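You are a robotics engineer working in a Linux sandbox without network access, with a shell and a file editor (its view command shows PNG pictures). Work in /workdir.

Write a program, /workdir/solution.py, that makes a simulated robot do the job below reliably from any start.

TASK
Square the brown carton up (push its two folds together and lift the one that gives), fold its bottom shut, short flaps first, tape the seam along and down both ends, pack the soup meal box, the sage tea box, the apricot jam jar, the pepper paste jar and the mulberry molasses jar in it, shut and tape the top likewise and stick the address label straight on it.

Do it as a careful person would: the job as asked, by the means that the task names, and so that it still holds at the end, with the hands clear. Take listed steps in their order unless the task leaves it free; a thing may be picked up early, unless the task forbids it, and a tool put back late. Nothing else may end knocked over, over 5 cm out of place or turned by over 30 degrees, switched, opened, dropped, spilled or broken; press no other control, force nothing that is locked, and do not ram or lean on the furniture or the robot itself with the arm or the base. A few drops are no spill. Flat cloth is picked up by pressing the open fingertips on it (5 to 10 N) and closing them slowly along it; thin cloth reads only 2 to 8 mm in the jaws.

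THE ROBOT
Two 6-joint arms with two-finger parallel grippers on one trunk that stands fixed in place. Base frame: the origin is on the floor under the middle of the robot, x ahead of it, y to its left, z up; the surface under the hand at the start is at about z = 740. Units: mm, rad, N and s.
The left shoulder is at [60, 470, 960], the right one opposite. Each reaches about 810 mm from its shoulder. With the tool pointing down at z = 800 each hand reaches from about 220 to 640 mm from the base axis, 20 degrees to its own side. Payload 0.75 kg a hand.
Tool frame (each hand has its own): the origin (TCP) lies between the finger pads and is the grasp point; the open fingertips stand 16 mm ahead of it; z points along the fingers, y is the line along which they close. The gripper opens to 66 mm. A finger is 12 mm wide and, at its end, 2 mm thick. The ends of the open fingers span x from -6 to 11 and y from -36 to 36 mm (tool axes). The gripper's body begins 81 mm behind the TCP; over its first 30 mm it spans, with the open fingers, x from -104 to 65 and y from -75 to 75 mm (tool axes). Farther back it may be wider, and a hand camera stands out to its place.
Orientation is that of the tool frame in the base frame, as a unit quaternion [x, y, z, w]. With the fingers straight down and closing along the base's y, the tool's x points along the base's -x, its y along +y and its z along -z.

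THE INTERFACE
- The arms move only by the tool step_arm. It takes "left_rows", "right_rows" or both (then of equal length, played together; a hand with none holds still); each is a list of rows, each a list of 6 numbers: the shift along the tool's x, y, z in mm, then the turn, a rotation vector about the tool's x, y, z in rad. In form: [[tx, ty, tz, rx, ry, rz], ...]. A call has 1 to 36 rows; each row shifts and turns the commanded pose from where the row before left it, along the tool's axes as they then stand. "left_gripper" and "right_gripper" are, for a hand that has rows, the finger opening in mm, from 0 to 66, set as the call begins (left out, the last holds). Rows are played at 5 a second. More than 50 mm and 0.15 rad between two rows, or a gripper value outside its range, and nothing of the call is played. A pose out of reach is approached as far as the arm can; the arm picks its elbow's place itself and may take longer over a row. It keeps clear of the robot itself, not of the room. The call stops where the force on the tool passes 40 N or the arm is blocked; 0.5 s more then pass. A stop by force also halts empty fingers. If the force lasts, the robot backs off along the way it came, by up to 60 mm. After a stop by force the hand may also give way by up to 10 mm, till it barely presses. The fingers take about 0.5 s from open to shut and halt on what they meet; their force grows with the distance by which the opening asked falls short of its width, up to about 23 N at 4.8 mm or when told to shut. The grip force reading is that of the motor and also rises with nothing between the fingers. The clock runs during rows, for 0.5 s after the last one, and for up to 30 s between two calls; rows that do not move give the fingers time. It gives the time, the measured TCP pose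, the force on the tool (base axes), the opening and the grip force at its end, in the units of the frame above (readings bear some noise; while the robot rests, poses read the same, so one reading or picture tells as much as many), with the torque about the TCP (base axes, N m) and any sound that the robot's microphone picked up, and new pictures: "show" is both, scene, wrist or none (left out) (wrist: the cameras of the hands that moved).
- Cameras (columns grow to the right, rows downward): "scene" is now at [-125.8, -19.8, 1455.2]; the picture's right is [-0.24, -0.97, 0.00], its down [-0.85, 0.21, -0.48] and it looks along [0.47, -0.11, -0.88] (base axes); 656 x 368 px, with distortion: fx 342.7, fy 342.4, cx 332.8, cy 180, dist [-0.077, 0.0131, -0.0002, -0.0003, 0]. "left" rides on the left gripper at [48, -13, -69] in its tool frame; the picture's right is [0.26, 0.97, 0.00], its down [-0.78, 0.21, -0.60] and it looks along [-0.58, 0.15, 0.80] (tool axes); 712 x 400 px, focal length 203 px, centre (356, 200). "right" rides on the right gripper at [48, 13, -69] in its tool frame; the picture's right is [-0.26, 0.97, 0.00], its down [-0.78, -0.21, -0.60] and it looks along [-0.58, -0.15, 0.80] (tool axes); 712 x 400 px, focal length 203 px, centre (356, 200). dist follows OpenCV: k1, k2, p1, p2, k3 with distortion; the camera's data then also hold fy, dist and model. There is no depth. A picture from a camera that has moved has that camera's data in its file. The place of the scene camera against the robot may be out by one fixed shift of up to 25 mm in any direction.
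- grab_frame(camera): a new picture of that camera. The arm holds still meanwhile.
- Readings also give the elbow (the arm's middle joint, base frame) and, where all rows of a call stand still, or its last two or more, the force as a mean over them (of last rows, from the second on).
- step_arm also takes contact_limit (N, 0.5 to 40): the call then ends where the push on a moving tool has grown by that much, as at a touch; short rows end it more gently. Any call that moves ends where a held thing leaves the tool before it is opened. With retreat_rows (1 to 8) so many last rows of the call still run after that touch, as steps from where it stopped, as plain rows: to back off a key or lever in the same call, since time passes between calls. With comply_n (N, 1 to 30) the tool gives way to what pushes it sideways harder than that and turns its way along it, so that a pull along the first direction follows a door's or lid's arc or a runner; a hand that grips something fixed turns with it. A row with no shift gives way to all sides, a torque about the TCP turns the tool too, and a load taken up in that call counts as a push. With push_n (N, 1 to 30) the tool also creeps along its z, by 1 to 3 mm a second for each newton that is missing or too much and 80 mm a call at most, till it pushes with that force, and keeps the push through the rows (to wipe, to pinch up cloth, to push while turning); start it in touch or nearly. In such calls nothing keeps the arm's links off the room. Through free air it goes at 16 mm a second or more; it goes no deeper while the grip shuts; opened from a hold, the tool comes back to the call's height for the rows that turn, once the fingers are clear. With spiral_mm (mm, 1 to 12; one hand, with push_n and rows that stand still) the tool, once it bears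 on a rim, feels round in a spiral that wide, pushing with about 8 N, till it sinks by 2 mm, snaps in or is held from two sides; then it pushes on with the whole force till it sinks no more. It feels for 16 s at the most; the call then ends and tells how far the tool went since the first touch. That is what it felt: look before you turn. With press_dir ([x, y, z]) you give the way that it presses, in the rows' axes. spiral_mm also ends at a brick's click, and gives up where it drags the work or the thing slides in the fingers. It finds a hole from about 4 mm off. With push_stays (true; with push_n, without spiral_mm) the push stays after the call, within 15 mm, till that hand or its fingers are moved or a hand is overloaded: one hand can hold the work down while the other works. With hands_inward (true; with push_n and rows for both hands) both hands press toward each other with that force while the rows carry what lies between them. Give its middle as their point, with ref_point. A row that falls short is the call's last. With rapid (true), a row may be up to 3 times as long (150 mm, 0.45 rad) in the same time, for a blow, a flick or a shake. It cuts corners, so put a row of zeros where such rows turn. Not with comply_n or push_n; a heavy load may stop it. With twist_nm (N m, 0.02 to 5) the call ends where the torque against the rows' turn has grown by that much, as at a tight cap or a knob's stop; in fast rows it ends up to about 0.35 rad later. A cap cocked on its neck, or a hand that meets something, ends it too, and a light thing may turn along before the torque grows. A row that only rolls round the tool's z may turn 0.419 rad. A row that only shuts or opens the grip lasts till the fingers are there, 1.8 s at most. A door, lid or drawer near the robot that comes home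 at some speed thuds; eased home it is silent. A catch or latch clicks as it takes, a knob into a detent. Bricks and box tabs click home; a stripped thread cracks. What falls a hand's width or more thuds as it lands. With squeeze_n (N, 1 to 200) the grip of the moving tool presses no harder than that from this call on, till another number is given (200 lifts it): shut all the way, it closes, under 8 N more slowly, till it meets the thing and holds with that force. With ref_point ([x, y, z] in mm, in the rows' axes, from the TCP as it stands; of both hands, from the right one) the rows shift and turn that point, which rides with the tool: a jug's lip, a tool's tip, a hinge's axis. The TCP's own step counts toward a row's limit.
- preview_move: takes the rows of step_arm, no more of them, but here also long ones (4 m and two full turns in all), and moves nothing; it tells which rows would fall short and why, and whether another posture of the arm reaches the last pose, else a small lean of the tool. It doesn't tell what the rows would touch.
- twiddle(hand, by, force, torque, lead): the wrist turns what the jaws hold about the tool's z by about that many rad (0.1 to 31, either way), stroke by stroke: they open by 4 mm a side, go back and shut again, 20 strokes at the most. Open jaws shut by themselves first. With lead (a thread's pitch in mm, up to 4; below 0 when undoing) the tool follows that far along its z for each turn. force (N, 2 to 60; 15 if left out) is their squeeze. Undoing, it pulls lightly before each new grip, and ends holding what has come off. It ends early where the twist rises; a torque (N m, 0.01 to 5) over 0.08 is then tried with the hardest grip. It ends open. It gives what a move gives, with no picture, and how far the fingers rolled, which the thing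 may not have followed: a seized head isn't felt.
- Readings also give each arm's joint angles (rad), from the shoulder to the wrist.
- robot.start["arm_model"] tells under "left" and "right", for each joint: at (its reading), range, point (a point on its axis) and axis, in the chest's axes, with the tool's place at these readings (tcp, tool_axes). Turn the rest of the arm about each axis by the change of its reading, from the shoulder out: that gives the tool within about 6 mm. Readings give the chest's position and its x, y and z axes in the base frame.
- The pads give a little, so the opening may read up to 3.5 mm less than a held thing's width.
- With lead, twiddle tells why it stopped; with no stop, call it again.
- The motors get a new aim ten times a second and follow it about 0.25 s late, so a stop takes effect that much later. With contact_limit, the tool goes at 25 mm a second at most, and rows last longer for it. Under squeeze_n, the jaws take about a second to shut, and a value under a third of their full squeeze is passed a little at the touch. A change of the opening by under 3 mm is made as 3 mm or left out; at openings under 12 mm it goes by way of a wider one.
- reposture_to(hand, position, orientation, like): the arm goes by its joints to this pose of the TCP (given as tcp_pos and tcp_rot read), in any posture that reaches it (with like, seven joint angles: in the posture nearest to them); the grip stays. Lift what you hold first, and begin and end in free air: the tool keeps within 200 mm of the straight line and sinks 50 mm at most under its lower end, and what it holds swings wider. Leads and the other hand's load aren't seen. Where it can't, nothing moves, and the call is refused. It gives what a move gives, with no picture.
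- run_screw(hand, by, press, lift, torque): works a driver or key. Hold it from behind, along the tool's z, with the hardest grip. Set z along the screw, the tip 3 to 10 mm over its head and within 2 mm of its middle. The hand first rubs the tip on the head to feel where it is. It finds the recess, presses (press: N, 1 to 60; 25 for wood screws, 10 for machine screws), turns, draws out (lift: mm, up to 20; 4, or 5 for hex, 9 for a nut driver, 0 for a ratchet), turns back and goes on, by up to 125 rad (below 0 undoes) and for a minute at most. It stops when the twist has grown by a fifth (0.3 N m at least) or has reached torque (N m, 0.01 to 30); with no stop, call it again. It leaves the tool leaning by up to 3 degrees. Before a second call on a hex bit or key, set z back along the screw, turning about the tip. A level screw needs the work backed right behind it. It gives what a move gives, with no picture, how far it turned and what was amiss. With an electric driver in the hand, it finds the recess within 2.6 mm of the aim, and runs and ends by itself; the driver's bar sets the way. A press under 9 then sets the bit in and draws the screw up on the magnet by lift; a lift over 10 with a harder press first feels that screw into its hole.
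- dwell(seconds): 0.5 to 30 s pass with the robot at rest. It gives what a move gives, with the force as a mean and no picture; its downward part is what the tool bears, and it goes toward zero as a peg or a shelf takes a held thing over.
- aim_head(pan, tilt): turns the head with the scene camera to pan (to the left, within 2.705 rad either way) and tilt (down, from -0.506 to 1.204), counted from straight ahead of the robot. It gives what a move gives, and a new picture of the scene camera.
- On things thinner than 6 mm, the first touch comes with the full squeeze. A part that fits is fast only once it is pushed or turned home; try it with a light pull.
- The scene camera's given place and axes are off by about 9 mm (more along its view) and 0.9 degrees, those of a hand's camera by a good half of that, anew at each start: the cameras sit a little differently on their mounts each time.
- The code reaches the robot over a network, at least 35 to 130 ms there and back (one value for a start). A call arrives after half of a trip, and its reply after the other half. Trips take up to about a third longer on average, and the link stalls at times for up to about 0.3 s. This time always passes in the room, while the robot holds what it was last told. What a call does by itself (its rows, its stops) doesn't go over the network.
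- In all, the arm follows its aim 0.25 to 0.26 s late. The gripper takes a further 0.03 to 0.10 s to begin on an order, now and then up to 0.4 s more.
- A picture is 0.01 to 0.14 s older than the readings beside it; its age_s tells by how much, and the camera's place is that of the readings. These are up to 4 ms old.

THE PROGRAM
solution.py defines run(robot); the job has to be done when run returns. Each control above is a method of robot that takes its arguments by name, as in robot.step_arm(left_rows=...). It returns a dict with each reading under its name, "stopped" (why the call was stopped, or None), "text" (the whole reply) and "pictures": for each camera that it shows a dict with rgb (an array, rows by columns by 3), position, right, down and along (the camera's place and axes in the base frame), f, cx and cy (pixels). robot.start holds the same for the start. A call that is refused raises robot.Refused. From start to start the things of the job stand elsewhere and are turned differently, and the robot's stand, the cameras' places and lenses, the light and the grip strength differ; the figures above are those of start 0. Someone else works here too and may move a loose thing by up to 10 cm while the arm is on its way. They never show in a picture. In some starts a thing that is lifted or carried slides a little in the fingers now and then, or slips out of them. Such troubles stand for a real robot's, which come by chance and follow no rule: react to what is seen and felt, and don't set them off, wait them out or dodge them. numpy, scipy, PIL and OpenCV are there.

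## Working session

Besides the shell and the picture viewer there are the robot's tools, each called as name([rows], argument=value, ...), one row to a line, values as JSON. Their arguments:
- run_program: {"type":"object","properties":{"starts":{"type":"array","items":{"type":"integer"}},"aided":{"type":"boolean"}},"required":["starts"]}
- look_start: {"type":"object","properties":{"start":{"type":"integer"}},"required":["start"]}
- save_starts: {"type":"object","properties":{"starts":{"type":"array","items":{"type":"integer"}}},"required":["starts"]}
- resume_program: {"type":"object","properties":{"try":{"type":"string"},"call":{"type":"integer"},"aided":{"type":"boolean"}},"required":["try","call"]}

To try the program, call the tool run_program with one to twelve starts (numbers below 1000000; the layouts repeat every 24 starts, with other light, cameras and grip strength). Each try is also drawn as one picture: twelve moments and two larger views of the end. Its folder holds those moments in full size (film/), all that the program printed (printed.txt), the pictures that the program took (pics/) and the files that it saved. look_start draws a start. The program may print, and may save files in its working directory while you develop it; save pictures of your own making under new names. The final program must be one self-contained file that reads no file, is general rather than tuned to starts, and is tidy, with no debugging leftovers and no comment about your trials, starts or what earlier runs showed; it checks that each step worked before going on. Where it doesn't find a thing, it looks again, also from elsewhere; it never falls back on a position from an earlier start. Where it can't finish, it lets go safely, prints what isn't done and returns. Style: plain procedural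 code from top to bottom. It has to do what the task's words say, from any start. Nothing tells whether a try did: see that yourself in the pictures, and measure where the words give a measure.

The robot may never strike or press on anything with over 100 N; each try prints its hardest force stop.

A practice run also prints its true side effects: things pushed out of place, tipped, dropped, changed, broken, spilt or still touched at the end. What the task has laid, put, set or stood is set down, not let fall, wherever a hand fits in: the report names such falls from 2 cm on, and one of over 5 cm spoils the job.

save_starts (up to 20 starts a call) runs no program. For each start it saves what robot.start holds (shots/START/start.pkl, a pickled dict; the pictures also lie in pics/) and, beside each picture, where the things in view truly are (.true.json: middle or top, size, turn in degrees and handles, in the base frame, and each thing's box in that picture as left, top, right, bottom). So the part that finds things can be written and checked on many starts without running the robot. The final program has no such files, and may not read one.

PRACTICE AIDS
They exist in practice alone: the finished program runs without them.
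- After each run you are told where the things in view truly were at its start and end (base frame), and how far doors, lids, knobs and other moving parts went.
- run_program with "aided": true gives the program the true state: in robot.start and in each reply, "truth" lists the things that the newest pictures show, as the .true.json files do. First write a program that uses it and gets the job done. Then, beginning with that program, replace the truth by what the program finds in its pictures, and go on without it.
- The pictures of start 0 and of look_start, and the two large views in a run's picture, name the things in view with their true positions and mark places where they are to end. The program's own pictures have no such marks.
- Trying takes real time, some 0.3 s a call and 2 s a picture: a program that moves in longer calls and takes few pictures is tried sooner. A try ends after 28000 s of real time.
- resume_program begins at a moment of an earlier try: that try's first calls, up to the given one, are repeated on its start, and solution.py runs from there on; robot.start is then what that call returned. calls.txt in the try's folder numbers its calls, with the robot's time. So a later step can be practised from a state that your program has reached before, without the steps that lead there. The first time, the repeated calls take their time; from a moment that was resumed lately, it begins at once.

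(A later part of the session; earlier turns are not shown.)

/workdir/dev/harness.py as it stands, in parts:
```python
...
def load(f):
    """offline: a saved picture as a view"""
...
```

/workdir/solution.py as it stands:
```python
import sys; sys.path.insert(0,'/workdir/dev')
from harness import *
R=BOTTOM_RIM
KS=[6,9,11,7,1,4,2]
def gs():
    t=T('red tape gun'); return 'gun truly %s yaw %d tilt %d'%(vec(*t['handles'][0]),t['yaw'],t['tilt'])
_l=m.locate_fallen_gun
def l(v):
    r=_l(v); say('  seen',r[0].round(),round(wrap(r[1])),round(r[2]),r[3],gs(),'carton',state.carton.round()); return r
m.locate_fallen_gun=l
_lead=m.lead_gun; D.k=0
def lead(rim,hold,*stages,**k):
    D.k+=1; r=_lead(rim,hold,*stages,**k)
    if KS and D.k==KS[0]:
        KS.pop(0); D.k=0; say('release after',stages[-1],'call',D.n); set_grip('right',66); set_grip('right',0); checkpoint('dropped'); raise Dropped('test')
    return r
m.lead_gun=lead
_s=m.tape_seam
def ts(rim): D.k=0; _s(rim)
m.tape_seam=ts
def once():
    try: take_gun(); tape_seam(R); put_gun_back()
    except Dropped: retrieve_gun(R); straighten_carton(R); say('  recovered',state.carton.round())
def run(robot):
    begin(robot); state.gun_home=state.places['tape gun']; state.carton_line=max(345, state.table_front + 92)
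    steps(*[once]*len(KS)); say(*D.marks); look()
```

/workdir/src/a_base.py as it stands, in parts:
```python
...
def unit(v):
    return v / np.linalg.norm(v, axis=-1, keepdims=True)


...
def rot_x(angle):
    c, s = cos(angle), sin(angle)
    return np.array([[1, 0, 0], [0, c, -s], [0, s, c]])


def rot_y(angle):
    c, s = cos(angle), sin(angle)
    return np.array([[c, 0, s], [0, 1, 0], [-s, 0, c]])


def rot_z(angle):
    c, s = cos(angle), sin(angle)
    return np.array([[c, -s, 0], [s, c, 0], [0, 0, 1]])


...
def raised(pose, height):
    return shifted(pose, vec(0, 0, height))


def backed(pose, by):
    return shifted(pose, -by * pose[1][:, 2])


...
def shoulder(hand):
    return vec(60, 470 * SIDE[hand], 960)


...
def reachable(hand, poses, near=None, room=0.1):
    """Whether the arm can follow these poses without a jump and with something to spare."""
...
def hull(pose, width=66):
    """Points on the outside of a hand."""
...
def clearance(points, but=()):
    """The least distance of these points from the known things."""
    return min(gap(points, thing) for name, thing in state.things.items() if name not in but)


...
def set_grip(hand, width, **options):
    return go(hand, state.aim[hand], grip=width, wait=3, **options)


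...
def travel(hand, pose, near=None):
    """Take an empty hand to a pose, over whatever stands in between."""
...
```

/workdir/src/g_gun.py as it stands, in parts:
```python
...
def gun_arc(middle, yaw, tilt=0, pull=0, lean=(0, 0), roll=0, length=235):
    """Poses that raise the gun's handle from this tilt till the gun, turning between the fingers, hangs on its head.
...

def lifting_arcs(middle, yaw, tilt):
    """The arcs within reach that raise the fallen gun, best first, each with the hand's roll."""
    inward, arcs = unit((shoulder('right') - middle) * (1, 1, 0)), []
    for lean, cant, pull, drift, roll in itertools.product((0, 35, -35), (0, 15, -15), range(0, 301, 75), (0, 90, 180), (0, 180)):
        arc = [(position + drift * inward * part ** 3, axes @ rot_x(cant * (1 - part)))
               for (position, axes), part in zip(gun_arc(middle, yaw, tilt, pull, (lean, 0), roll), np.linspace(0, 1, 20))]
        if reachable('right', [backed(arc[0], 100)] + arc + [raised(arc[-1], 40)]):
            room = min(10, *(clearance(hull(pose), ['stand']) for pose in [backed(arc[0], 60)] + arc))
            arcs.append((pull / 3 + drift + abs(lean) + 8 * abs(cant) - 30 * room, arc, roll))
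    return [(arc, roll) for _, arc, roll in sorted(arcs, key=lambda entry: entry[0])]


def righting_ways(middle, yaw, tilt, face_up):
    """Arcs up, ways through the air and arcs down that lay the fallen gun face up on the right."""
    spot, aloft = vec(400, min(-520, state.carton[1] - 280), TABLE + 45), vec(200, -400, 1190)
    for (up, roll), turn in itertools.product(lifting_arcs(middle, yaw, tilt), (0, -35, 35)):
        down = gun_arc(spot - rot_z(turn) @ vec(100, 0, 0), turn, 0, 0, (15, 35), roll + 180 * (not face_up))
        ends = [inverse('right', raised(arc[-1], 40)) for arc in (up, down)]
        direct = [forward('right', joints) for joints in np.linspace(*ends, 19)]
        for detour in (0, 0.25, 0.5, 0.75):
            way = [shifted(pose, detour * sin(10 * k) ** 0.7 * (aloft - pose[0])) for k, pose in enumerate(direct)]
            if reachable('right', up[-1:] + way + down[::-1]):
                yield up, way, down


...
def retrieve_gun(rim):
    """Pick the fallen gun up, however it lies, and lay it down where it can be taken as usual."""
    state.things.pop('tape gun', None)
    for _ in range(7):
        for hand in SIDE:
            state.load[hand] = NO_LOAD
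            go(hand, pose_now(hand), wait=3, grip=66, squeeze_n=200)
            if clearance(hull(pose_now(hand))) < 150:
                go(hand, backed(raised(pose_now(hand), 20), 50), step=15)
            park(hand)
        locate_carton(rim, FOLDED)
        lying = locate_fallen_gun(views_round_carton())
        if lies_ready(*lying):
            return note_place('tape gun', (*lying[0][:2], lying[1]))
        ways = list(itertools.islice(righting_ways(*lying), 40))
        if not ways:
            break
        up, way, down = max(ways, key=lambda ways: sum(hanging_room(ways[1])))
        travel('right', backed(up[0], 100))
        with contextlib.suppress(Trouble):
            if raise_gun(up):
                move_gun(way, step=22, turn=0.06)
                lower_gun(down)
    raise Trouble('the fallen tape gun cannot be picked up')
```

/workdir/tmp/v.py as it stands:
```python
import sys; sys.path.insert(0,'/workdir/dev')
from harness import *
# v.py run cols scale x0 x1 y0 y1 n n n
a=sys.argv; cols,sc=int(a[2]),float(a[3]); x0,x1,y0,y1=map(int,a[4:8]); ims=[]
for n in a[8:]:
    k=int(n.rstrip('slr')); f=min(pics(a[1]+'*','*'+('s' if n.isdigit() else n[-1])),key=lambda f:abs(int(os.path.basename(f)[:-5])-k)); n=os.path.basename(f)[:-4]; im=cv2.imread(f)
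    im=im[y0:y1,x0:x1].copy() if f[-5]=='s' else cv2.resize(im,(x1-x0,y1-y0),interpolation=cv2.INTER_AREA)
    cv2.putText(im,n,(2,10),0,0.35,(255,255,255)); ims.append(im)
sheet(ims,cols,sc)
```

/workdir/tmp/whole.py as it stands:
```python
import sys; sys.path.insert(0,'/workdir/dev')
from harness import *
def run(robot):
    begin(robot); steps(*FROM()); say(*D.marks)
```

```bash
cd /workdir; ./lg 162 dropped | cut -c1-150 | grep "raise_gun\|tip_gun\|move_gun" | head -10;  python3 tmp/v.py 162 2 2.5 170 420 130 330 250 502
```

```text
#269 raise_gun r[197 -52 875] F[-1 1 3] w65 lag [1 0 2]
#270 raise_gun r[200 -54 860] F[0 2 3] w65 lag [-6 3 25]
#271 raise_gun r[205 -56 858] F[1 0 2] w28 lag [-1 1 23]
#272 move_gun r[172 -110 902] F[0 -2 0] w4 STOP 7 (right hand): the held thing left the tool; the comma lag [0 0 0]
#305 raise_gun r[202 -122 861] F[1 1 2] w66 lag [-13 2 48]
#309 raise_gun r[202 -123 861] F[-1 -1 2] w66 lag [-23 2 87]
#310 raise_gun r[202 -124 859] F[-2 0 2] w0 lag [-23 1 85]
#312 raise_gun r[179 -111 984] F[0 1 -3] w66 lag [-13 10 84]
#343 raise_gun r[204 -124 861] F[0 1 2] w66 lag [-12 1 47]
#347 raise_gun r[204 -125 860] F[0 0 2] w66 lag [-22 2 85]
```

View /workdir/tmp/m.png

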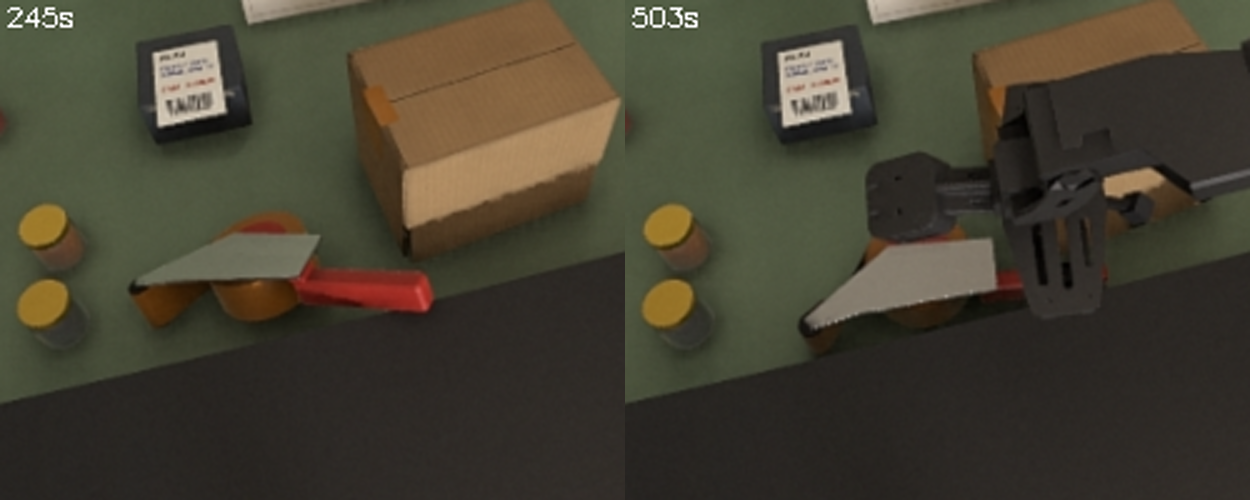

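```bash
cd /workdir; sed -n '/^#305/,/^#310/p' runs/162*/log.txt | cut -c1-200; grep -n "^30[5-9] " runs/162*/calls.txt | cut -c1-300
```

```text
#305 retrieve_gun.raise_gun r[ 202 -122  861] F[1 1 2] w66
      lag [-13   2  48]
#306 raise_gun.settle r[ 202 -123  861] F[0 1 3] w66
      lag [-13   1  48]
#307 raise_gun.settle r[ 202 -123  861] F[0 1 3] w66
      lag [-13   1  48]
#308 raise_gun.settle r[ 202 -123  861] F[0 1 3] w66
      lag [-13   1  48]
#309 retrieve_gun.raise_gun r[ 202 -123  861] F[-1 -1  2] w66
      lag [-23   2  87]
#310 retrieve_gun.raise_gun r[ 202 -124  859] F[-2  0  2] w0
305:305 561.6 s step_arm
306:306 562.4 s step_arm
307:307 563.2 s step_arm
308:308 564.0 s step_arm
309:309 564.8 s step_arm
```

```bash
cd /workdir; python3 - <<'E'
p='src/g_gun.py'; s=open(p).read()
a=s.index('def lifting_arcs'); b=s.index('def righting_ways')
s=s[:a]+'''def lifting_arcs(middle, yaw, tilt):
    """The arcs within reach that raise the fallen gun, best first, each with the hand's roll."""
    inward, arcs = unit((shoulder('right') - middle) * (1, 1, 0)), []
    for ahead, lean, cant, pull, drift, roll in itertools.product(
            (0, 30), (0, 35, -35), range(-30, 31, 15), range(0, 301, 100), (0, 90, 180), (0, 180)):
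        arc = gun_arc(middle + rot_z(yaw) @ rot_y(tilt) @ vec(ahead, 0, 0), yaw, tilt, pull, (lean, 0), roll)
        arc = [(position + drift * inward * part ** 3, axes @ rot_x(cant * (1 - part)))
               for (position, axes), part in zip(arc, np.linspace(0, 1, len(arc)))]
        if reachable('right', [backed(arc[0], 100)] + arc + [raised(arc[-1], 40)]):
            room = min(15, *(clearance(hull(pose, 50)) for pose in [backed(arc[0], 60)] + arc[::2]))
            arcs.append((2 * ahead + abs(lean) + 8 * abs(cant) + pull / 3 + drift - 30 * room, arc, roll))
    return [(arc, roll) for _, arc, roll in sorted(arcs, key=lambda entry: entry[0])]


'''+s[b:]
s=s.replace("""        travel('right', backed(up[0], 100))
""","""        travel('right', backed(up[0], 100))
        set_grip('right', 50)
""")
open(p,'w').write(s)
E
cat > tmp/q.py <<'E'
import sys; sys.path.insert(0,'/workdir/dev')
from harness import *
vars(state).update(pickle.load(open('/workdir/runs/162_start49/st/0502.pkl','rb'))['state'])
for a in ((vec(225,-133,770),84,-1),(vec(202,-64,835),64,16),(vec(182,-11,847),24,26)):
    t=time.time(); A=lifting_arcs(*a); up=A[0][0]; print(len(A),up[0][0],up[0][1][:,2].round(2)*100,clearance(hull(up[0],50)),up[-1][0],time.time()-t)
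E
python3 tmp/q.py; ./mkdrop 6,9,11,7,1,4,2
```

```text
343 [229.  -95.2 772.7] [   0.    0. -100.] -20.052337356155192 [ 176.5   -2.8 1010.9] 2.553622007369995
176 [218.  -31.2 826.5] [   0.    0. -100.] -9.78366328062117 [238.3  10.5 995.9] 1.7990663051605225
351 [188.6  -8.1 845.5] [ 40.  46. -79.] -0.30273417581929607 [217.5   4.8 976.6] 1.6134004592895508
```

resume_program(try="153_start49", call=207, aided=true)

```text
start 49: the program ran to its end; ended at 1568 s after 587 calls; force stops 0; side effects: none; picture: runs/163_start49/film.png
truly, at the start (base frame, mm): brown carton middle [395.0, -125.0, 742.0], turned -90.0 degrees; soup meal box middle [389.0, 46.0, 754.0], turned 100.0 degrees; brown carton inside top [350.0, -125.0, 818.0], turned -90.0 degrees; sage tea box middle [405.0, 160.0, 753.0], turned -90.0 degrees; apricot jam jar middle [375.0, 254.0, 770.0], turned 74.0 degrees; pepper paste jar middle [564.0, -27.0, 770.0], turned -94.0 degrees; mulberry molasses jar middle [284.0, 251.0, 770.0], turned -175.0 degrees; address label middle [520.0, 85.0, 815.0], turned -90.0 degrees; brown carton left bottom flap middle [310.0, -90.0, 748.0], turned to 0.0 degrees (shut 90.0, open 0.0); brown carton front bottom flap middle [306.0, -125.0, 742.0], turned to 0.0 degrees (shut 90.0, open 0.0); brown carton left wall middle [395.0, -90.0, 748.0], turned to 2.0 degrees (shut 90.0, open 0.0); label feeder middle [546.0, 85.0, 777.0], turned -90.0 degrees; brown carton back bottom flap middle [306.0, -275.0, 751.0], turned to 0.0 degrees (shut 90.0, open 0.0); brown carton back wall middle [395.0, -275.0, 751.0], turned to 178.0 degrees (shut 90.0, open 0.0); brown carton left top flap middle [480.0, -90.0, 748.0], turned to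 0.0 degrees (shut 90.0, open 0.0); brown carton front top flap middle [484.0, -125.0, 742.0], turned to 0.0 degrees (shut 90.0, open 0.0)
truly, at the end (base frame, mm): brown carton middle [328.0, -184.0, 866.0], turned -93.0 degrees; soup meal box middle [523.0, 430.0, 754.0], turned 0.0 degrees; brown carton inside top [404.0, -187.0, 911.0], turned -93.0 degrees; sage tea box middle [404.0, 430.0, 753.0], turned 180.0 degrees; apricot jam jar middle [391.0, 274.0, 770.0], turned 76.0 degrees; pepper paste jar middle [583.0, 355.0, 770.0], turned 147.0 degrees; mulberry molasses jar middle [262.0, 264.0, 770.0], turned -171.0 degrees; address label middle [520.0, 85.0, 815.0], turned -90.0 degrees; brown carton right wall middle [399.0, -297.0, 866.0], turned to 91.6 degrees (shut 90.0, open 0.0); brown carton right bottom flap middle [400.0, -259.0, 913.0], turned to 90.0 degrees (shut 90.0, open 0.0); brown carton front bottom flap middle [366.0, -186.0, 917.0], turned to 90.3 degrees (shut 90.0, open 0.0); brown carton right top flap middle [399.0, -297.0, 782.0], turned to -0.0 degrees (shut 90.0, open 0.0); brown carton back bottom flap middle [443.0, -185.0, 917.0], turned to 90.2 degrees (shut 90.0, open 0.0)
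truly, parts that move: brown carton left bottom flap turns from 90 (shut) to 0 (open) degrees: 0 at the start, 0 to 91.3 on the way, 90 at the end; brown carton front bottom flap turns from 90 (shut) to 0 (open) degrees: 0 at the start, 0 to 90.5 on the way, 90.3 at the end; brown carton left wall turns from 90 (shut) to 0 (open) degrees: 2 at the start, 2 to 91.7 on the way, 91.6 at the end; brown carton back bottom flap turns from 90 (shut) to 0 (open) degrees: 0 at the start, 0 to 90.5 on the way, 90.2 at the end; brown carton back wall turns from 90 (shut) to 0 (open) degrees: 178 at the start, 88.3 to 178 on the way, 88.4 at the end; brown carton left top flap turns from 90 (shut) to 0 (open) degrees: 0 at the start, -0.7 to 0 on the way, -0.7 at the end; brown carton front top flap turns from 90 (shut) to 0 (open) degrees: 0 at the start, -1.4 to 0.1 on the way, -0.6 at the end; brown carton right wall turns from 90 (shut) to 0 (open) degrees: 88.3 at the start, 88.3 to 91.7 on the way, 91.6 at the end
release after (-98, 15, 26, -2, 5, (0, -7)) call 236
  seen [178. -58. 845.] 30 25 False gun truly [180. -57. 850.] yaw 25 tilt 149 carton [ 368. -246.   10.]
  seen [ 324. -474.  767.] -35 1 True gun truly [ 322. -466.  769.] yaw -36 tilt 0 carton [ 368. -246.   10.]
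  recovered [ 352. -187.   -1.]
release after (142, 14, 55, -7) call 353
  seen [ 304. -378.  897.] -98 45 False gun truly [ 308. -362.  908.] yaw -85 tilt 90 carton [ 351. -179.   -2.]
  seen [ 360. -474.  768.] 120 0 True gun truly [ 364. -473.  769.] yaw 120 tilt 0 carton [ 376. -105.   -5.]
  seen [ 304. -533.  769.] 1 0 True gun truly [ 301. -529.  769.] yaw 1 tilt 0 carton [ 376. -105.   -5.]
  recovered [ 370. -186.   -1.]
release after (125, -50, 55, -7, -6, (-7, 0)) call 526
  seen [ 243. -542.  770.] 61 -1 True gun truly [ 243. -540.  769.] yaw 61 tilt 0 carton [ 372. -183.   -2.]
  seen [ 317. -522.  769.] -1 0 True gun truly [ 315. -517.  769.] yaw -1 tilt 0 carton [ 402. -129.   -4.]
  recovered [ 401. -185.   -2.]
release after (104, 15, 44, -7, 6, (1.5, -7)) call 650
  seen [ 322. -570.  771.] -154 0 True gun truly [ 328. -564.  769.] yaw -154 tilt 0 carton [ 400. -185.   -2.]
  seen [ 302. -533.  769.] 1 0 True gun truly [ 300. -529.  769.] yaw 1 tilt 0 carton [ 400. -185.   -1.]
  recovered [ 401. -185.   -1.]
release after (-150, 0, 22) call 763
  seen [315. 314. 772.] -106 3 True gun truly [327. 330. 769.] yaw -104 tilt 0 carton [ 401. -185.   -1.]
FAILED once Trouble('the fallen tape gun cannot be picked up') [('once', 23), ('retrieve_gun', 238)]
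dropped 238 once 319 dropped 355 once 488 dropped 528 once 619 dropped 652 once 743 dropped 765 failed 792
```

```bash
cd /workdir; cp tmp/whole.py solution.py
```

```text
(no output)
```

run_program(starts=[54,55,56,57,58,59], aided=true)

```text
start 54: the program ran to its end; ended at 1173 s after 613 calls; force stops 0; side effects: pc label is still touched; picture: runs/164_start54/film.png
truly, at the start (base frame, mm): brown carton middle [434.0, -204.0, 742.0], turned -111.0 degrees; soup meal box middle [491.0, 7.0, 754.0], turned -147.0 degrees; brown carton inside top [392.0, -188.0, 818.0], turned -111.0 degrees; sage tea box middle [461.0, 212.0, 753.0], turned 90.0 degrees; apricot jam jar middle [376.0, 9.0, 770.0], turned -19.0 degrees; pepper paste jar middle [391.0, 120.0, 770.0], turned 26.0 degrees; mulberry molasses jar middle [316.0, 215.0, 770.0], turned 142.0 degrees; address label middle [614.0, 46.0, 815.0], turned -69.0 degrees; brown carton left bottom flap middle [367.0, -140.0, 748.0], turned to 0.0 degrees (shut 90.0, open 0.0); brown carton front bottom flap middle [351.0, -172.0, 742.0], turned to 0.0 degrees (shut 90.0, open 0.0); brown carton left wall middle [446.0, -171.0, 748.0], turned to 2.0 degrees (shut 90.0, open 0.0); brown carton left top flap middle [525.0, -202.0, 748.0], turned to 0.0 degrees (shut 90.0, open 0.0); brown carton front top flap middle [516.0, -236.0, 742.0], turned to 0.0 degrees (shut 90.0, open 0.0); brown carton back bottom flap middle [297.0, -311.0, 751.0], turned to 0.0 degrees (shut 90.0, open 0.0); brown carton back wall middle [379.0, -344.0, 751.0], turned to 178.0 degrees (shut 90.0, open 0.0); brown carton back top flap middle [462.0, -376.0, 751.0], turned to 0.0 degrees (shut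 90.0, open 0.0)
truly, at the end (base frame, mm): brown carton middle [423.0, -177.0, 792.0], turned -90.0 degrees; address label middle [256.0, 551.0, 1030.0], turned -160.0 degrees; brown carton right top flap middle [346.0, -251.0, 839.0], turned to 90.0 degrees (shut 90.0, open 0.0); brown carton right wall middle [346.0, -290.0, 792.0], turned to 89.2 degrees (shut 90.0, open 0.0); red tape gun middle [470.0, -558.0, 769.0], turned 10.0 degrees; brown carton back top flap middle [308.0, -178.0, 843.0], turned to 90.3 degrees (shut 90.0, open 0.0)
truly, parts that move: brown carton left bottom flap turns from 90 (shut) to 0 (open) degrees: 0 at the start, 0 to 110.3 on the way, 89.7 at the end; brown carton front bottom flap turns from 90 (shut) to 0 (open) degrees: 0 at the start, 0 to 90.3 on the way, 90 at the end; brown carton left wall turns from 90 (shut) to 0 (open) degrees: 2 at the start, 2 to 135.1 on the way, 89.2 at the end; brown carton left top flap turns from 90 (shut) to 0 (open) degrees: 0 at the start, -104.6 to 109.9 on the way, 90 at the end; brown carton front top flap turns from 90 (shut) to 0 (open) degrees: 0 at the start, -98.7 to 90.3 on the way, 90.3 at the end; brown carton back bottom flap turns from 90 (shut) to 0 (open) degrees: 0 at the start, -16.5 to 90.3 on the way, 90 at the end; brown carton back wall turns from 90 (shut) to 0 (open) degrees: 178 at the start, 45 to 178 on the way, 90.8 at the end; brown carton back top flap turns from 90 (shut) to 0 (open) degrees: 0 at the start, -97 to 90.3 on the way, 90.3 at the end
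#238 fold_shut.bend_long_flaps r[ 390 -207  943] F[ 1 -1  2] w0 STOP stopped in row 17 (left hand): the held thing left the tool; the comma
FAILED stick_label NameError("name 'push_carton' is not defined") [('stick_label', 117), ('lay_label', 63)]
get_ready 3 calibrate 48 survey 49 clear_goods 146 square_up 205 stand_bottom_up 217 fold_shut 255 tape 321 turn_over 339 stand_top_up 351 spread_flaps 373 pack 393 pack 413 pack 433 pack 452 pack 475 slide_carton 482 fold_shut 529 tape 595 failed 609

start 55: the program ran to its end; ended at 1314 s after 668 calls; force stops 0; side effects: none; picture: runs/164_start55/film.png
truly, at the start (base frame, mm): brown carton middle [405.0, -257.0, 742.0], turned -93.0 degrees; soup meal box middle [417.0, 26.0, 754.0], turned -80.0 degrees; brown carton inside top [361.0, -255.0, 818.0], turned -93.0 degrees; sage tea box middle [335.0, 161.0, 753.0], turned -154.0 degrees; apricot jam jar middle [384.0, -52.0, 770.0], turned 5.0 degrees; pepper paste jar middle [283.0, 47.0, 770.0], turned -65.0 degrees; mulberry molasses jar middle [481.0, 150.0, 770.0], turned 138.0 degrees; address label middle [530.0, -17.0, 815.0], turned -97.0 degrees; brown carton back wall middle [398.0, -407.0, 751.0], turned to 178.0 degrees (shut 90.0, open 0.0); brown carton back top flap middle [487.0, -411.0, 751.0], turned to 0.0 degrees (shut 90.0, open 0.0); brown carton front top flap middle [494.0, -262.0, 742.0], turned to 0.0 degrees (shut 90.0, open 0.0); brown carton left wall middle [407.0, -222.0, 748.0], turned to 2.0 degrees (shut 90.0, open 0.0); brown carton back bottom flap middle [310.0, -403.0, 751.0], turned to 0.0 degrees (shut 90.0, open 0.0); brown carton left top flap middle [492.0, -226.0, 748.0], turned to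 0.0 degrees (shut 90.0, open 0.0); label feeder middle [556.0, -20.0, 777.0], turned -97.0 degrees; brown carton front bottom flap middle [317.0, -253.0, 742.0], turned to 0.0 degrees (shut 90.0, open 0.0)
truly, at the end (base frame, mm): brown carton middle [427.0, -174.0, 792.0], turned -89.0 degrees; address label middle [379.0, -168.0, 845.0], turned -178.0 degrees; red tape gun middle [423.0, -608.0, 769.0], turned 10.0 degrees; brown carton right top flap middle [351.0, -250.0, 839.0], turned to 90.0 degrees (shut 90.0, open 0.0); brown carton right wall middle [352.0, -288.0, 792.0], turned to 89.5 degrees (shut 90.0, open 0.0); brown carton back top flap middle [312.0, -178.0, 843.0], turned to 90.3 degrees (shut 90.0, open 0.0)
truly, parts that move: brown carton back wall turns from 90 (shut) to 0 (open) degrees: 178 at the start, 45 to 178 on the way, 90.5 at the end; brown carton back top flap turns from 90 (shut) to 0 (open) degrees: 0 at the start, -94.1 to 90.3 on the way, 90.3 at the end; brown carton front top flap turns from 90 (shut) to 0 (open) degrees: 0 at the start, -99.3 to 90.3 on the way, 90.3 at the end; brown carton left wall turns from 90 (shut) to 0 (open) degrees: 2 at the start, 2 to 135.1 on the way, 89.5 at the end; brown carton back bottom flap turns from 90 (shut) to 0 (open) degrees: 0 at the start, -16.2 to 90.3 on the way, 90 at the end; brown carton left top flap turns from 90 (shut) to 0 (open) degrees: 0 at the start, -106.7 to 106.3 on the way, 90 at the end; brown carton front bottom flap turns from 90 (shut) to 0 (open) degrees: 0 at the start, -0.8 to 90.3 on the way, 90 at the end; brown carton left bottom flap turns from 90 (shut) to 0 (open) degrees: 0 at the start, 0 to 106.8 on the way, 89.7 at the end
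#245 fold_short_flaps.both l[ 307 -109  936] F[-2  4  2] w27 r[ 310 -273  938] F[ 0 -1  0] w24 STOP stopped in row 4 (right hand): the held thing left the tool; the comma
#523 fold_short_flaps.both l[309 -98 861] F[-1  1  1] w25 r[ 308 -264  861] F[-1 -1  1] w25 STOP stopped in row 3 (left hand): the held thing left the tool; the comman
get_ready 3 calibrate 49 survey 50 clear_goods 151 square_up 221 stand_bottom_up 233 fold_shut 271 tape 337 turn_over 355 stand_top_up 367 spread_flaps 389 pack 408 pack 427 pack 451 pack 471 pack 493 slide_carton 500 fold_shut 548 tape 614 stick_label 665

start 56: the program ran to its end; ended at 353 s after 201 calls; force stops 0; side effects: pc carton right bottom is still touched; pc carton front bottom is still touched; pc carton left top is still touched; picture: runs/164_start56/film.png
truly, at the start (base frame, mm): brown carton middle [360.0, -129.0, 742.0], turned -84.0 degrees; soup meal box middle [443.0, 84.0, 754.0], turned -20.0 degrees; brown carton inside top [316.0, -134.0, 818.0], turned -84.0 degrees; sage tea box middle [349.0, 209.0, 753.0], turned -149.0 degrees; apricot jam jar middle [327.0, 105.0, 770.0], turned 175.0 degrees; pepper paste jar middle [574.0, 201.0, 770.0], turned -75.0 degrees; mulberry molasses jar middle [446.0, 263.0, 770.0], turned 148.0 degrees; address label middle [551.0, 75.0, 815.0], turned -78.0 degrees; brown carton left bottom flap middle [272.0, -103.0, 748.0], turned to 0.0 degrees (shut 90.0, open 0.0); brown carton left wall middle [357.0, -94.0, 748.0], turned to 2.0 degrees (shut 90.0, open 0.0); brown carton front bottom flap middle [272.0, -138.0, 742.0], turned to 0.0 degrees (shut 90.0, open 0.0); brown carton left top flap middle [442.0, -86.0, 748.0], turned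 to 0.0 degrees (shut 90.0, open 0.0); brown carton front top flap middle [449.0, -121.0, 742.0], turned to 0.0 degrees (shut 90.0, open 0.0); label feeder middle [576.0, 80.0, 777.0], turned -78.0 degrees; brown carton back bottom flap middle [287.0, -287.0, 751.0], turned to 0.0 degrees (shut 90.0, open 0.0); brown carton back wall middle [375.0, -279.0, 751.0], turned to 178.0 degrees (shut 90.0, open 0.0)
truly, at the end (base frame, mm): brown carton middle [461.0, -166.0, 926.0], turned -36.0 degrees; soup meal box middle [398.0, 441.0, 754.0], turned 60.0 degrees; sage tea box middle [296.0, 411.0, 753.0], turned 0.0 degrees; apricot jam jar middle [576.0, 440.0, 770.0], turned 146.0 degrees; pepper paste jar middle [494.0, 441.0, 770.0], turned 0.0 degrees; mulberry molasses jar middle [446.0, 263.0, 770.0], turned 148.0 degrees; address label middle [551.0, 75.0, 815.0], turned -78.0 degrees; brown carton right bottom flap middle [451.0, -197.0, 1042.0], turned to 86.7 degrees (shut 90.0, open 0.0); brown carton front bottom flap middle [403.0, -195.0, 965.0], turned to 64.4 degrees (shut 90.0, open 0.0); brown carton right wall middle [510.0, -181.0, 1054.0], turned to 87.3 degrees (shut 90.0, open 0.0); brown carton left wall middle [365.0, -74.0, 922.0], turned to 87.4 degrees (shut 90.0, open 0.0); brown carton left bottom flap middle [358.0, -127.0, 952.0], turned to 89.0 degrees (shut 90.0, open 0.0); brown carton back bottom flap middle [352.0, -151.0, 1068.0], turned to -4.0 degrees (shut 90.0, open 0.0); brown carton back wall middle [414.0, -89.0, 1051.0], turned to 92.6 degrees (shut 90.0, open 0.0); brown carton right top flap middle [568.0, -121.0, 1039.0], turned to 0.0 degrees (shut 90.0, open 0.0); brown carton left top flap middle [424.0, -15.0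, 908.0], turned to 3.5 degrees (shut 90.0, open 0.0)
truly, parts that move: brown carton left bottom flap turns from 90 (shut) to 0 (open) degrees: 0 at the start, 0 to 109.6 on the way, 89 at the end; brown carton left wall turns from 90 (shut) to 0 (open) degrees: 2 at the start, 2 to 135.1 on the way, 87.4 at the end; brown carton front bottom flap turns from 90 (shut) to 0 (open) degrees: 0 at the start, 0 to 64.4 on the way, 64.4 at the end; brown carton left top flap turns from 90 (shut) to 0 (open) degrees: 0 at the start, 0 to 11.9 on the way, 3.5 at the end; brown carton front top flap turns from 90 (shut) to 0 (open) degrees: 0 at the start, -0.9 to 3 on the way, 0.3 at the end; brown carton back bottom flap turns from 90 (shut) to 0 (open) degrees: 0 at the start, -17.1 to 0 on the way, -4 at the end; brown carton back wall turns from 90 (shut) to 0 (open) degrees: 178 at the start, 45 to 178 on the way, 92.6 at the end; brown carton back top flap turns from 90 (shut) to 0 (open) degrees: 0 at the start, 0 to 0 on the way, 0 at the end
#190 fold_short_flaps.both l[ 312 -109  936] F[0 2 1] w26 r[ 318 -275  938] F[-1 -3  2] w24 STOP stopped in row 4 (left hand): the held thing left the tool; the comman
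#200 fold_shut.bend_long_flaps r[ 458 -237 1015] F[-6 -2  0] w20 STOP stopped in row 7 (right hand): the arm was blocked; the commanded pose
FAILED fold_shut Trouble('the long flaps do not go down') [('fold_shut', 105), ('bend_long_flaps', 84)]
get_ready 3 calibrate 48 survey 49 clear_goods 127 square_up 166 stand_bottom_up 178 failed 200

start 57: the program ran to its end; ended at 1191 s after 596 calls; force stops 0; side effects: none; picture: runs/164_start57/film.png
truly, at the start (base frame, mm): brown carton middle [445.0, -75.0, 742.0], turned -90.0 degrees; soup meal box middle [422.0, 96.0, 754.0], turned 0.0 degrees; brown carton inside top [400.0, -75.0, 818.0], turned -90.0 degrees; sage tea box middle [455.0, 210.0, 753.0], turned -90.0 degrees; apricot jam jar middle [349.0, 120.0, 770.0], turned 83.0 degrees; pepper paste jar middle [490.0, 285.0, 770.0], turned 82.0 degrees; mulberry molasses jar middle [343.0, 239.0, 770.0], turned -113.0 degrees; address label middle [570.0, 135.0, 815.0], turned -90.0 degrees; brown carton left bottom flap middle [360.0, -40.0, 748.0], turned to 0.0 degrees (shut 90.0, open 0.0); brown carton front bottom flap middle [356.0, -75.0, 742.0], turned to 0.0 degrees (shut 90.0, open 0.0); brown carton left wall middle [445.0, -40.0, 748.0], turned to 2.0 degrees (shut 90.0, open 0.0); label feeder middle [596.0, 135.0, 777.0], turned -90.0 degrees; brown carton back bottom flap middle [356.0, -225.0, 751.0], turned to 0.0 degrees (shut 90.0, open 0.0); brown carton back wall middle [445.0, -225.0, 751.0], turned to 178.0 degrees (shut 90.0, open 0.0); brown carton left top flap middle [530.0, -40.0, 748.0], turned to 0.0 degrees (shut 90.0, open 0.0); brown carton front top flap middle [534.0, -75.0, 742.0], turned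 to 0.0 degrees (shut 90.0, open 0.0)
truly, at the end (base frame, mm): brown carton middle [426.0, -178.0, 792.0], turned -90.0 degrees; address label middle [379.0, -176.0, 845.0], turned 180.0 degrees; brown carton right top flap middle [349.0, -253.0, 839.0], turned to 90.0 degrees (shut 90.0, open 0.0); brown carton right wall middle [349.0, -291.0, 792.0], turned to 89.0 degrees (shut 90.0, open 0.0); red tape gun middle [472.0, -457.0, 769.0], turned 10.0 degrees; brown carton back top flap middle [311.0, -180.0, 843.0], turned to 90.3 degrees (shut 90.0, open 0.0)
truly, parts that move: brown carton left bottom flap turns from 90 (shut) to 0 (open) degrees: 0 at the start, 0 to 109.6 on the way, 89.7 at the end; brown carton front bottom flap turns from 90 (shut) to 0 (open) degrees: 0 at the start, 0 to 90.3 on the way, 90 at the end; brown carton left wall turns from 90 (shut) to 0 (open) degrees: 2 at the start, 2 to 135.1 on the way, 89 at the end; brown carton back bottom flap turns from 90 (shut) to 0 (open) degrees: 0 at the start, -16.8 to 90.3 on the way, 90 at the end; brown carton back wall turns from 90 (shut) to 0 (open) degrees: 178 at the start, 45 to 178 on the way, 91 at the end; brown carton left top flap turns from 90 (shut) to 0 (open) degrees: 0 at the start, -104.8 to 109.4 on the way, 90 at the end; brown carton front top flap turns from 90 (shut) to 0 (open) degrees: 0 at the start, -101.8 to 90.3 on the way, 90.3 at the end; brown carton back top flap turns from 90 (shut) to 0 (open) degrees: 0 at the start, -94.7 to 90.3 on the way, 90.3 at the end
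#183 fold_short_flaps.both l[ 315 -125  935] F[1 2 1] w26 r[ 317 -290  936] F[-2 -2  1] w26 STOP stopped in row 4 (left hand): the held thing left the tool; the comman
#184 fold_short_flaps.both l[ 315 -124  935] F[0 2 0] w25 r[ 318 -290  936] F[-1 -1  2] w26 STOP stopped in row 5 (right hand): the held thing left the tool; the comma
get_ready 3 calibrate 49 survey 50 clear_goods 118 square_up 159 stand_bottom_up 171 fold_shut 210 tape 276 turn_over 294 stand_top_up 306 spread_flaps 328 pack 347 pack 366 pack 385 pack 405 pack 425 slide_carton 432 fold_shut 479 tape 545 stick_label 593

start 58: the program ran to its end; ended at 1226 s after 606 calls; force stops 0; side effects: none; picture: runs/164_start58/film.png
truly, at the start (base frame, mm): brown carton middle [380.0, -197.0, 742.0], turned -94.0 degrees; soup meal box middle [477.0, 59.0, 754.0], turned 40.0 degrees; brown carton inside top [336.0, -194.0, 818.0], turned -94.0 degrees; sage tea box middle [525.0, 180.0, 753.0], turned 80.0 degrees; apricot jam jar middle [367.0, 8.0, 770.0], turned -179.0 degrees; pepper paste jar middle [310.0, 116.0, 770.0], turned 78.0 degrees; mulberry molasses jar middle [322.0, 264.0, 770.0], turned -172.0 degrees; address label middle [603.0, 50.0, 815.0], turned -117.0 degrees; brown carton left wall middle [383.0, -162.0, 748.0], turned to 2.0 degrees (shut 90.0, open 0.0); brown carton left bottom flap middle [298.0, -156.0, 748.0], turned to 0.0 degrees (shut 90.0, open 0.0); brown carton left top flap middle [467.0, -168.0, 748.0], turned to 0.0 degrees (shut 90.0, open 0.0); brown carton front bottom flap middle [291.0, -190.0, 742.0], turned to 0.0 degrees (shut 90.0, open 0.0); brown carton front top flap middle [469.0, -203.0, 742.0], turned to 0.0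 degrees (shut 90.0, open 0.0); brown carton back wall middle [369.0, -346.0, 751.0], turned to 178.0 degrees (shut 90.0, open 0.0); brown carton back bottom flap middle [280.0, -340.0, 751.0], turned to 0.0 degrees (shut 90.0, open 0.0); brown carton back top flap middle [458.0, -353.0, 751.0], turned to 0.0 degrees (shut 90.0, open 0.0)
truly, at the end (base frame, mm): brown carton middle [426.0, -176.0, 792.0], turned -89.0 degrees; address label middle [381.0, -171.0, 845.0], turned -178.0 degrees; brown carton right top flap middle [351.0, -251.0, 839.0], turned to 90.0 degrees (shut 90.0, open 0.0); brown carton right wall middle [352.0, -289.0, 792.0], turned to 90.0 degrees (shut 90.0, open 0.0); red tape gun middle [475.0, -553.0, 769.0], turned 10.0 degrees; brown carton back top flap middle [310.0, -178.0, 843.0], turned to 90.3 degrees (shut 90.0, open 0.0)
truly, parts that move: brown carton left wall turns from 90 (shut) to 0 (open) degrees: 2 at the start, 2 to 135.1 on the way, 90 at the end; brown carton left bottom flap turns from 90 (shut) to 0 (open) degrees: 0 at the start, 0 to 106.5 on the way, 89.7 at the end; brown carton left top flap turns from 90 (shut) to 0 (open) degrees: 0 at the start, -104.5 to 109.7 on the way, 90 at the end; brown carton front bottom flap turns from 90 (shut) to 0 (open) degrees: 0 at the start, 0 to 90.3 on the way, 90 at the end; brown carton front top flap turns from 90 (shut) to 0 (open) degrees: 0 at the start, -102.5 to 90.3 on the way, 90.3 at the end; brown carton back wall turns from 90 (shut) to 0 (open) degrees: 178 at the start, 45 to 178 on the way, 90 at the end; brown carton back bottom flap turns from 90 (shut) to 0 (open) degrees: 0 at the start, -17.2 to 90.3 on the way, 90 at the end; brown carton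 back top flap turns from 90 (shut) to 0 (open) degrees: 0 at the start, -97.2 to 90.3 on the way, 90.3 at the end
#180 fold_short_flaps.both l[ 307 -111  937] F[-2  4  2] w26 r[ 310 -277  938] F[-1 -1  0] w27 STOP stopped in row 4 (left hand): the held thing left the tool; the comman
#459 fold_short_flaps.both l[304 -98 862] F[-2  5  3] w26 r[ 305 -265  862] F[-1 -1  0] w25 STOP stopped in row 4 (left hand): the held thing left the tool; the comman
get_ready 3 calibrate 48 survey 49 clear_goods 113 square_up 156 stand_bottom_up 168 fold_shut 206 tape 273 turn_over 291 stand_top_up 303 spread_flaps 325 pack 344 pack 363 pack 387 pack 409 pack 429 slide_carton 436 fold_shut 484 tape 550 stick_label 604

start 59: the program ran to its end; ended at 1376 s after 660 calls; force stops 0; side effects: none; picture: runs/164_start59/film.png
truly, at the start (base frame, mm): brown carton middle [320.0, -176.0, 742.0], turned -88.0 degrees; soup meal box middle [420.0, 26.0, 754.0], turned -98.0 degrees; brown carton inside top [276.0, -177.0, 818.0], turned -88.0 degrees; sage tea box middle [310.0, 174.0, 753.0], turned 0.0 degrees; apricot jam jar middle [442.0, 292.0, 770.0], turned 111.0 degrees; pepper paste jar middle [297.0, 272.0, 770.0], turned -96.0 degrees; mulberry molasses jar middle [291.0, 52.0, 770.0], turned -47.0 degrees; address label middle [541.0, 67.0, 815.0], turned -92.0 degrees; brown carton left bottom flap middle [234.0, -143.0, 748.0], turned to 0.0 degrees (shut 90.0, open 0.0); brown carton left wall middle [319.0, -140.0, 748.0], turned to 2.0 degrees (shut 90.0, open 0.0); brown carton front bottom flap middle [232.0, -178.0, 742.0], turned to 0.0 degrees (shut 90.0, open 0.0); brown carton left top flap middle [404.0, -138.0, 748.0], turned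 to 0.0 degrees (shut 90.0, open 0.0); brown carton front top flap middle [409.0, -173.0, 742.0], turned to 0.0 degrees (shut 90.0, open 0.0); brown carton back bottom flap middle [237.0, -328.0, 751.0], turned to 0.0 degrees (shut 90.0, open 0.0); brown carton back wall middle [325.0, -325.0, 751.0], turned to 178.0 degrees (shut 90.0, open 0.0); brown carton back top flap middle [414.0, -322.0, 751.0], turned to 0.0 degrees (shut 90.0, open 0.0)
truly, at the end (base frame, mm): brown carton middle [421.0, -175.0, 792.0], turned -92.0 degrees; address label middle [374.0, -167.0, 845.0], turned 177.0 degrees; red tape gun middle [423.0, -506.0, 769.0], turned 11.0 degrees; brown carton right top flap middle [339.0, -248.0, 839.0], turned to 90.0 degrees (shut 90.0, open 0.0); brown carton right wall middle [339.0, -287.0, 792.0], turned to 87.4 degrees (shut 90.0, open 0.0); brown carton back top flap middle [305.0, -176.0, 843.0], turned to 90.3 degrees (shut 90.0, open 0.0)
truly, parts that move: brown carton left bottom flap turns from 90 (shut) to 0 (open) degrees: 0 at the start, 0 to 107.1 on the way, 89.7 at the end; brown carton left wall turns from 90 (shut) to 0 (open) degrees: 2 at the start, 2 to 135.1 on the way, 87.4 at the end; brown carton front bottom flap turns from 90 (shut) to 0 (open) degrees: 0 at the start, 0 to 90.4 on the way, 90 at the end; brown carton left top flap turns from 90 (shut) to 0 (open) degrees: 0 at the start, -105.7 to 109 on the way, 90 at the end; brown carton front top flap turns from 90 (shut) to 0 (open) degrees: 0 at the start, -98.4 to 90.3 on the way, 90.3 at the end; brown carton back bottom flap turns from 90 (shut) to 0 (open) degrees: 0 at the start, -16.9 to 90.3 on the way, 90 at the end; brown carton back wall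 turns from 90 (shut) to 0 (open) degrees: 178 at the start, 45 to 178 on the way, 92.6 at the end; brown carton back top flap turns from 90 (shut) to 0 (open) degrees: 0 at the start, -97.4 to 90.3 on the way, 90.3 at the end
#162 fold_short_flaps.both l[ 305 -110  936] F[-1  5  1] w25 r[ 309 -275  937] F[-1 -1  0] w24 STOP stopped in row 4 (left hand): the held thing left the tool; the comman
#513 fold_short_flaps.both l[307 -97 863] F[-2  3  2] w26 r[ 296 -263  860] F[ 0  0 -1] w24 STOP stopped in row 4 (right hand): the held thing left the tool; the comma
get_ready 3 calibrate 48 survey 49 clear_goods 97 square_up 138 stand_bottom_up 150 fold_shut 188 tape 333 turn_over 351 stand_top_up 363 spread_flaps 385 pack 405 pack 424 pack 443 pack 462 pack 483 slide_carton 490 fold_shut 538 tape 604 stick_label 657
```

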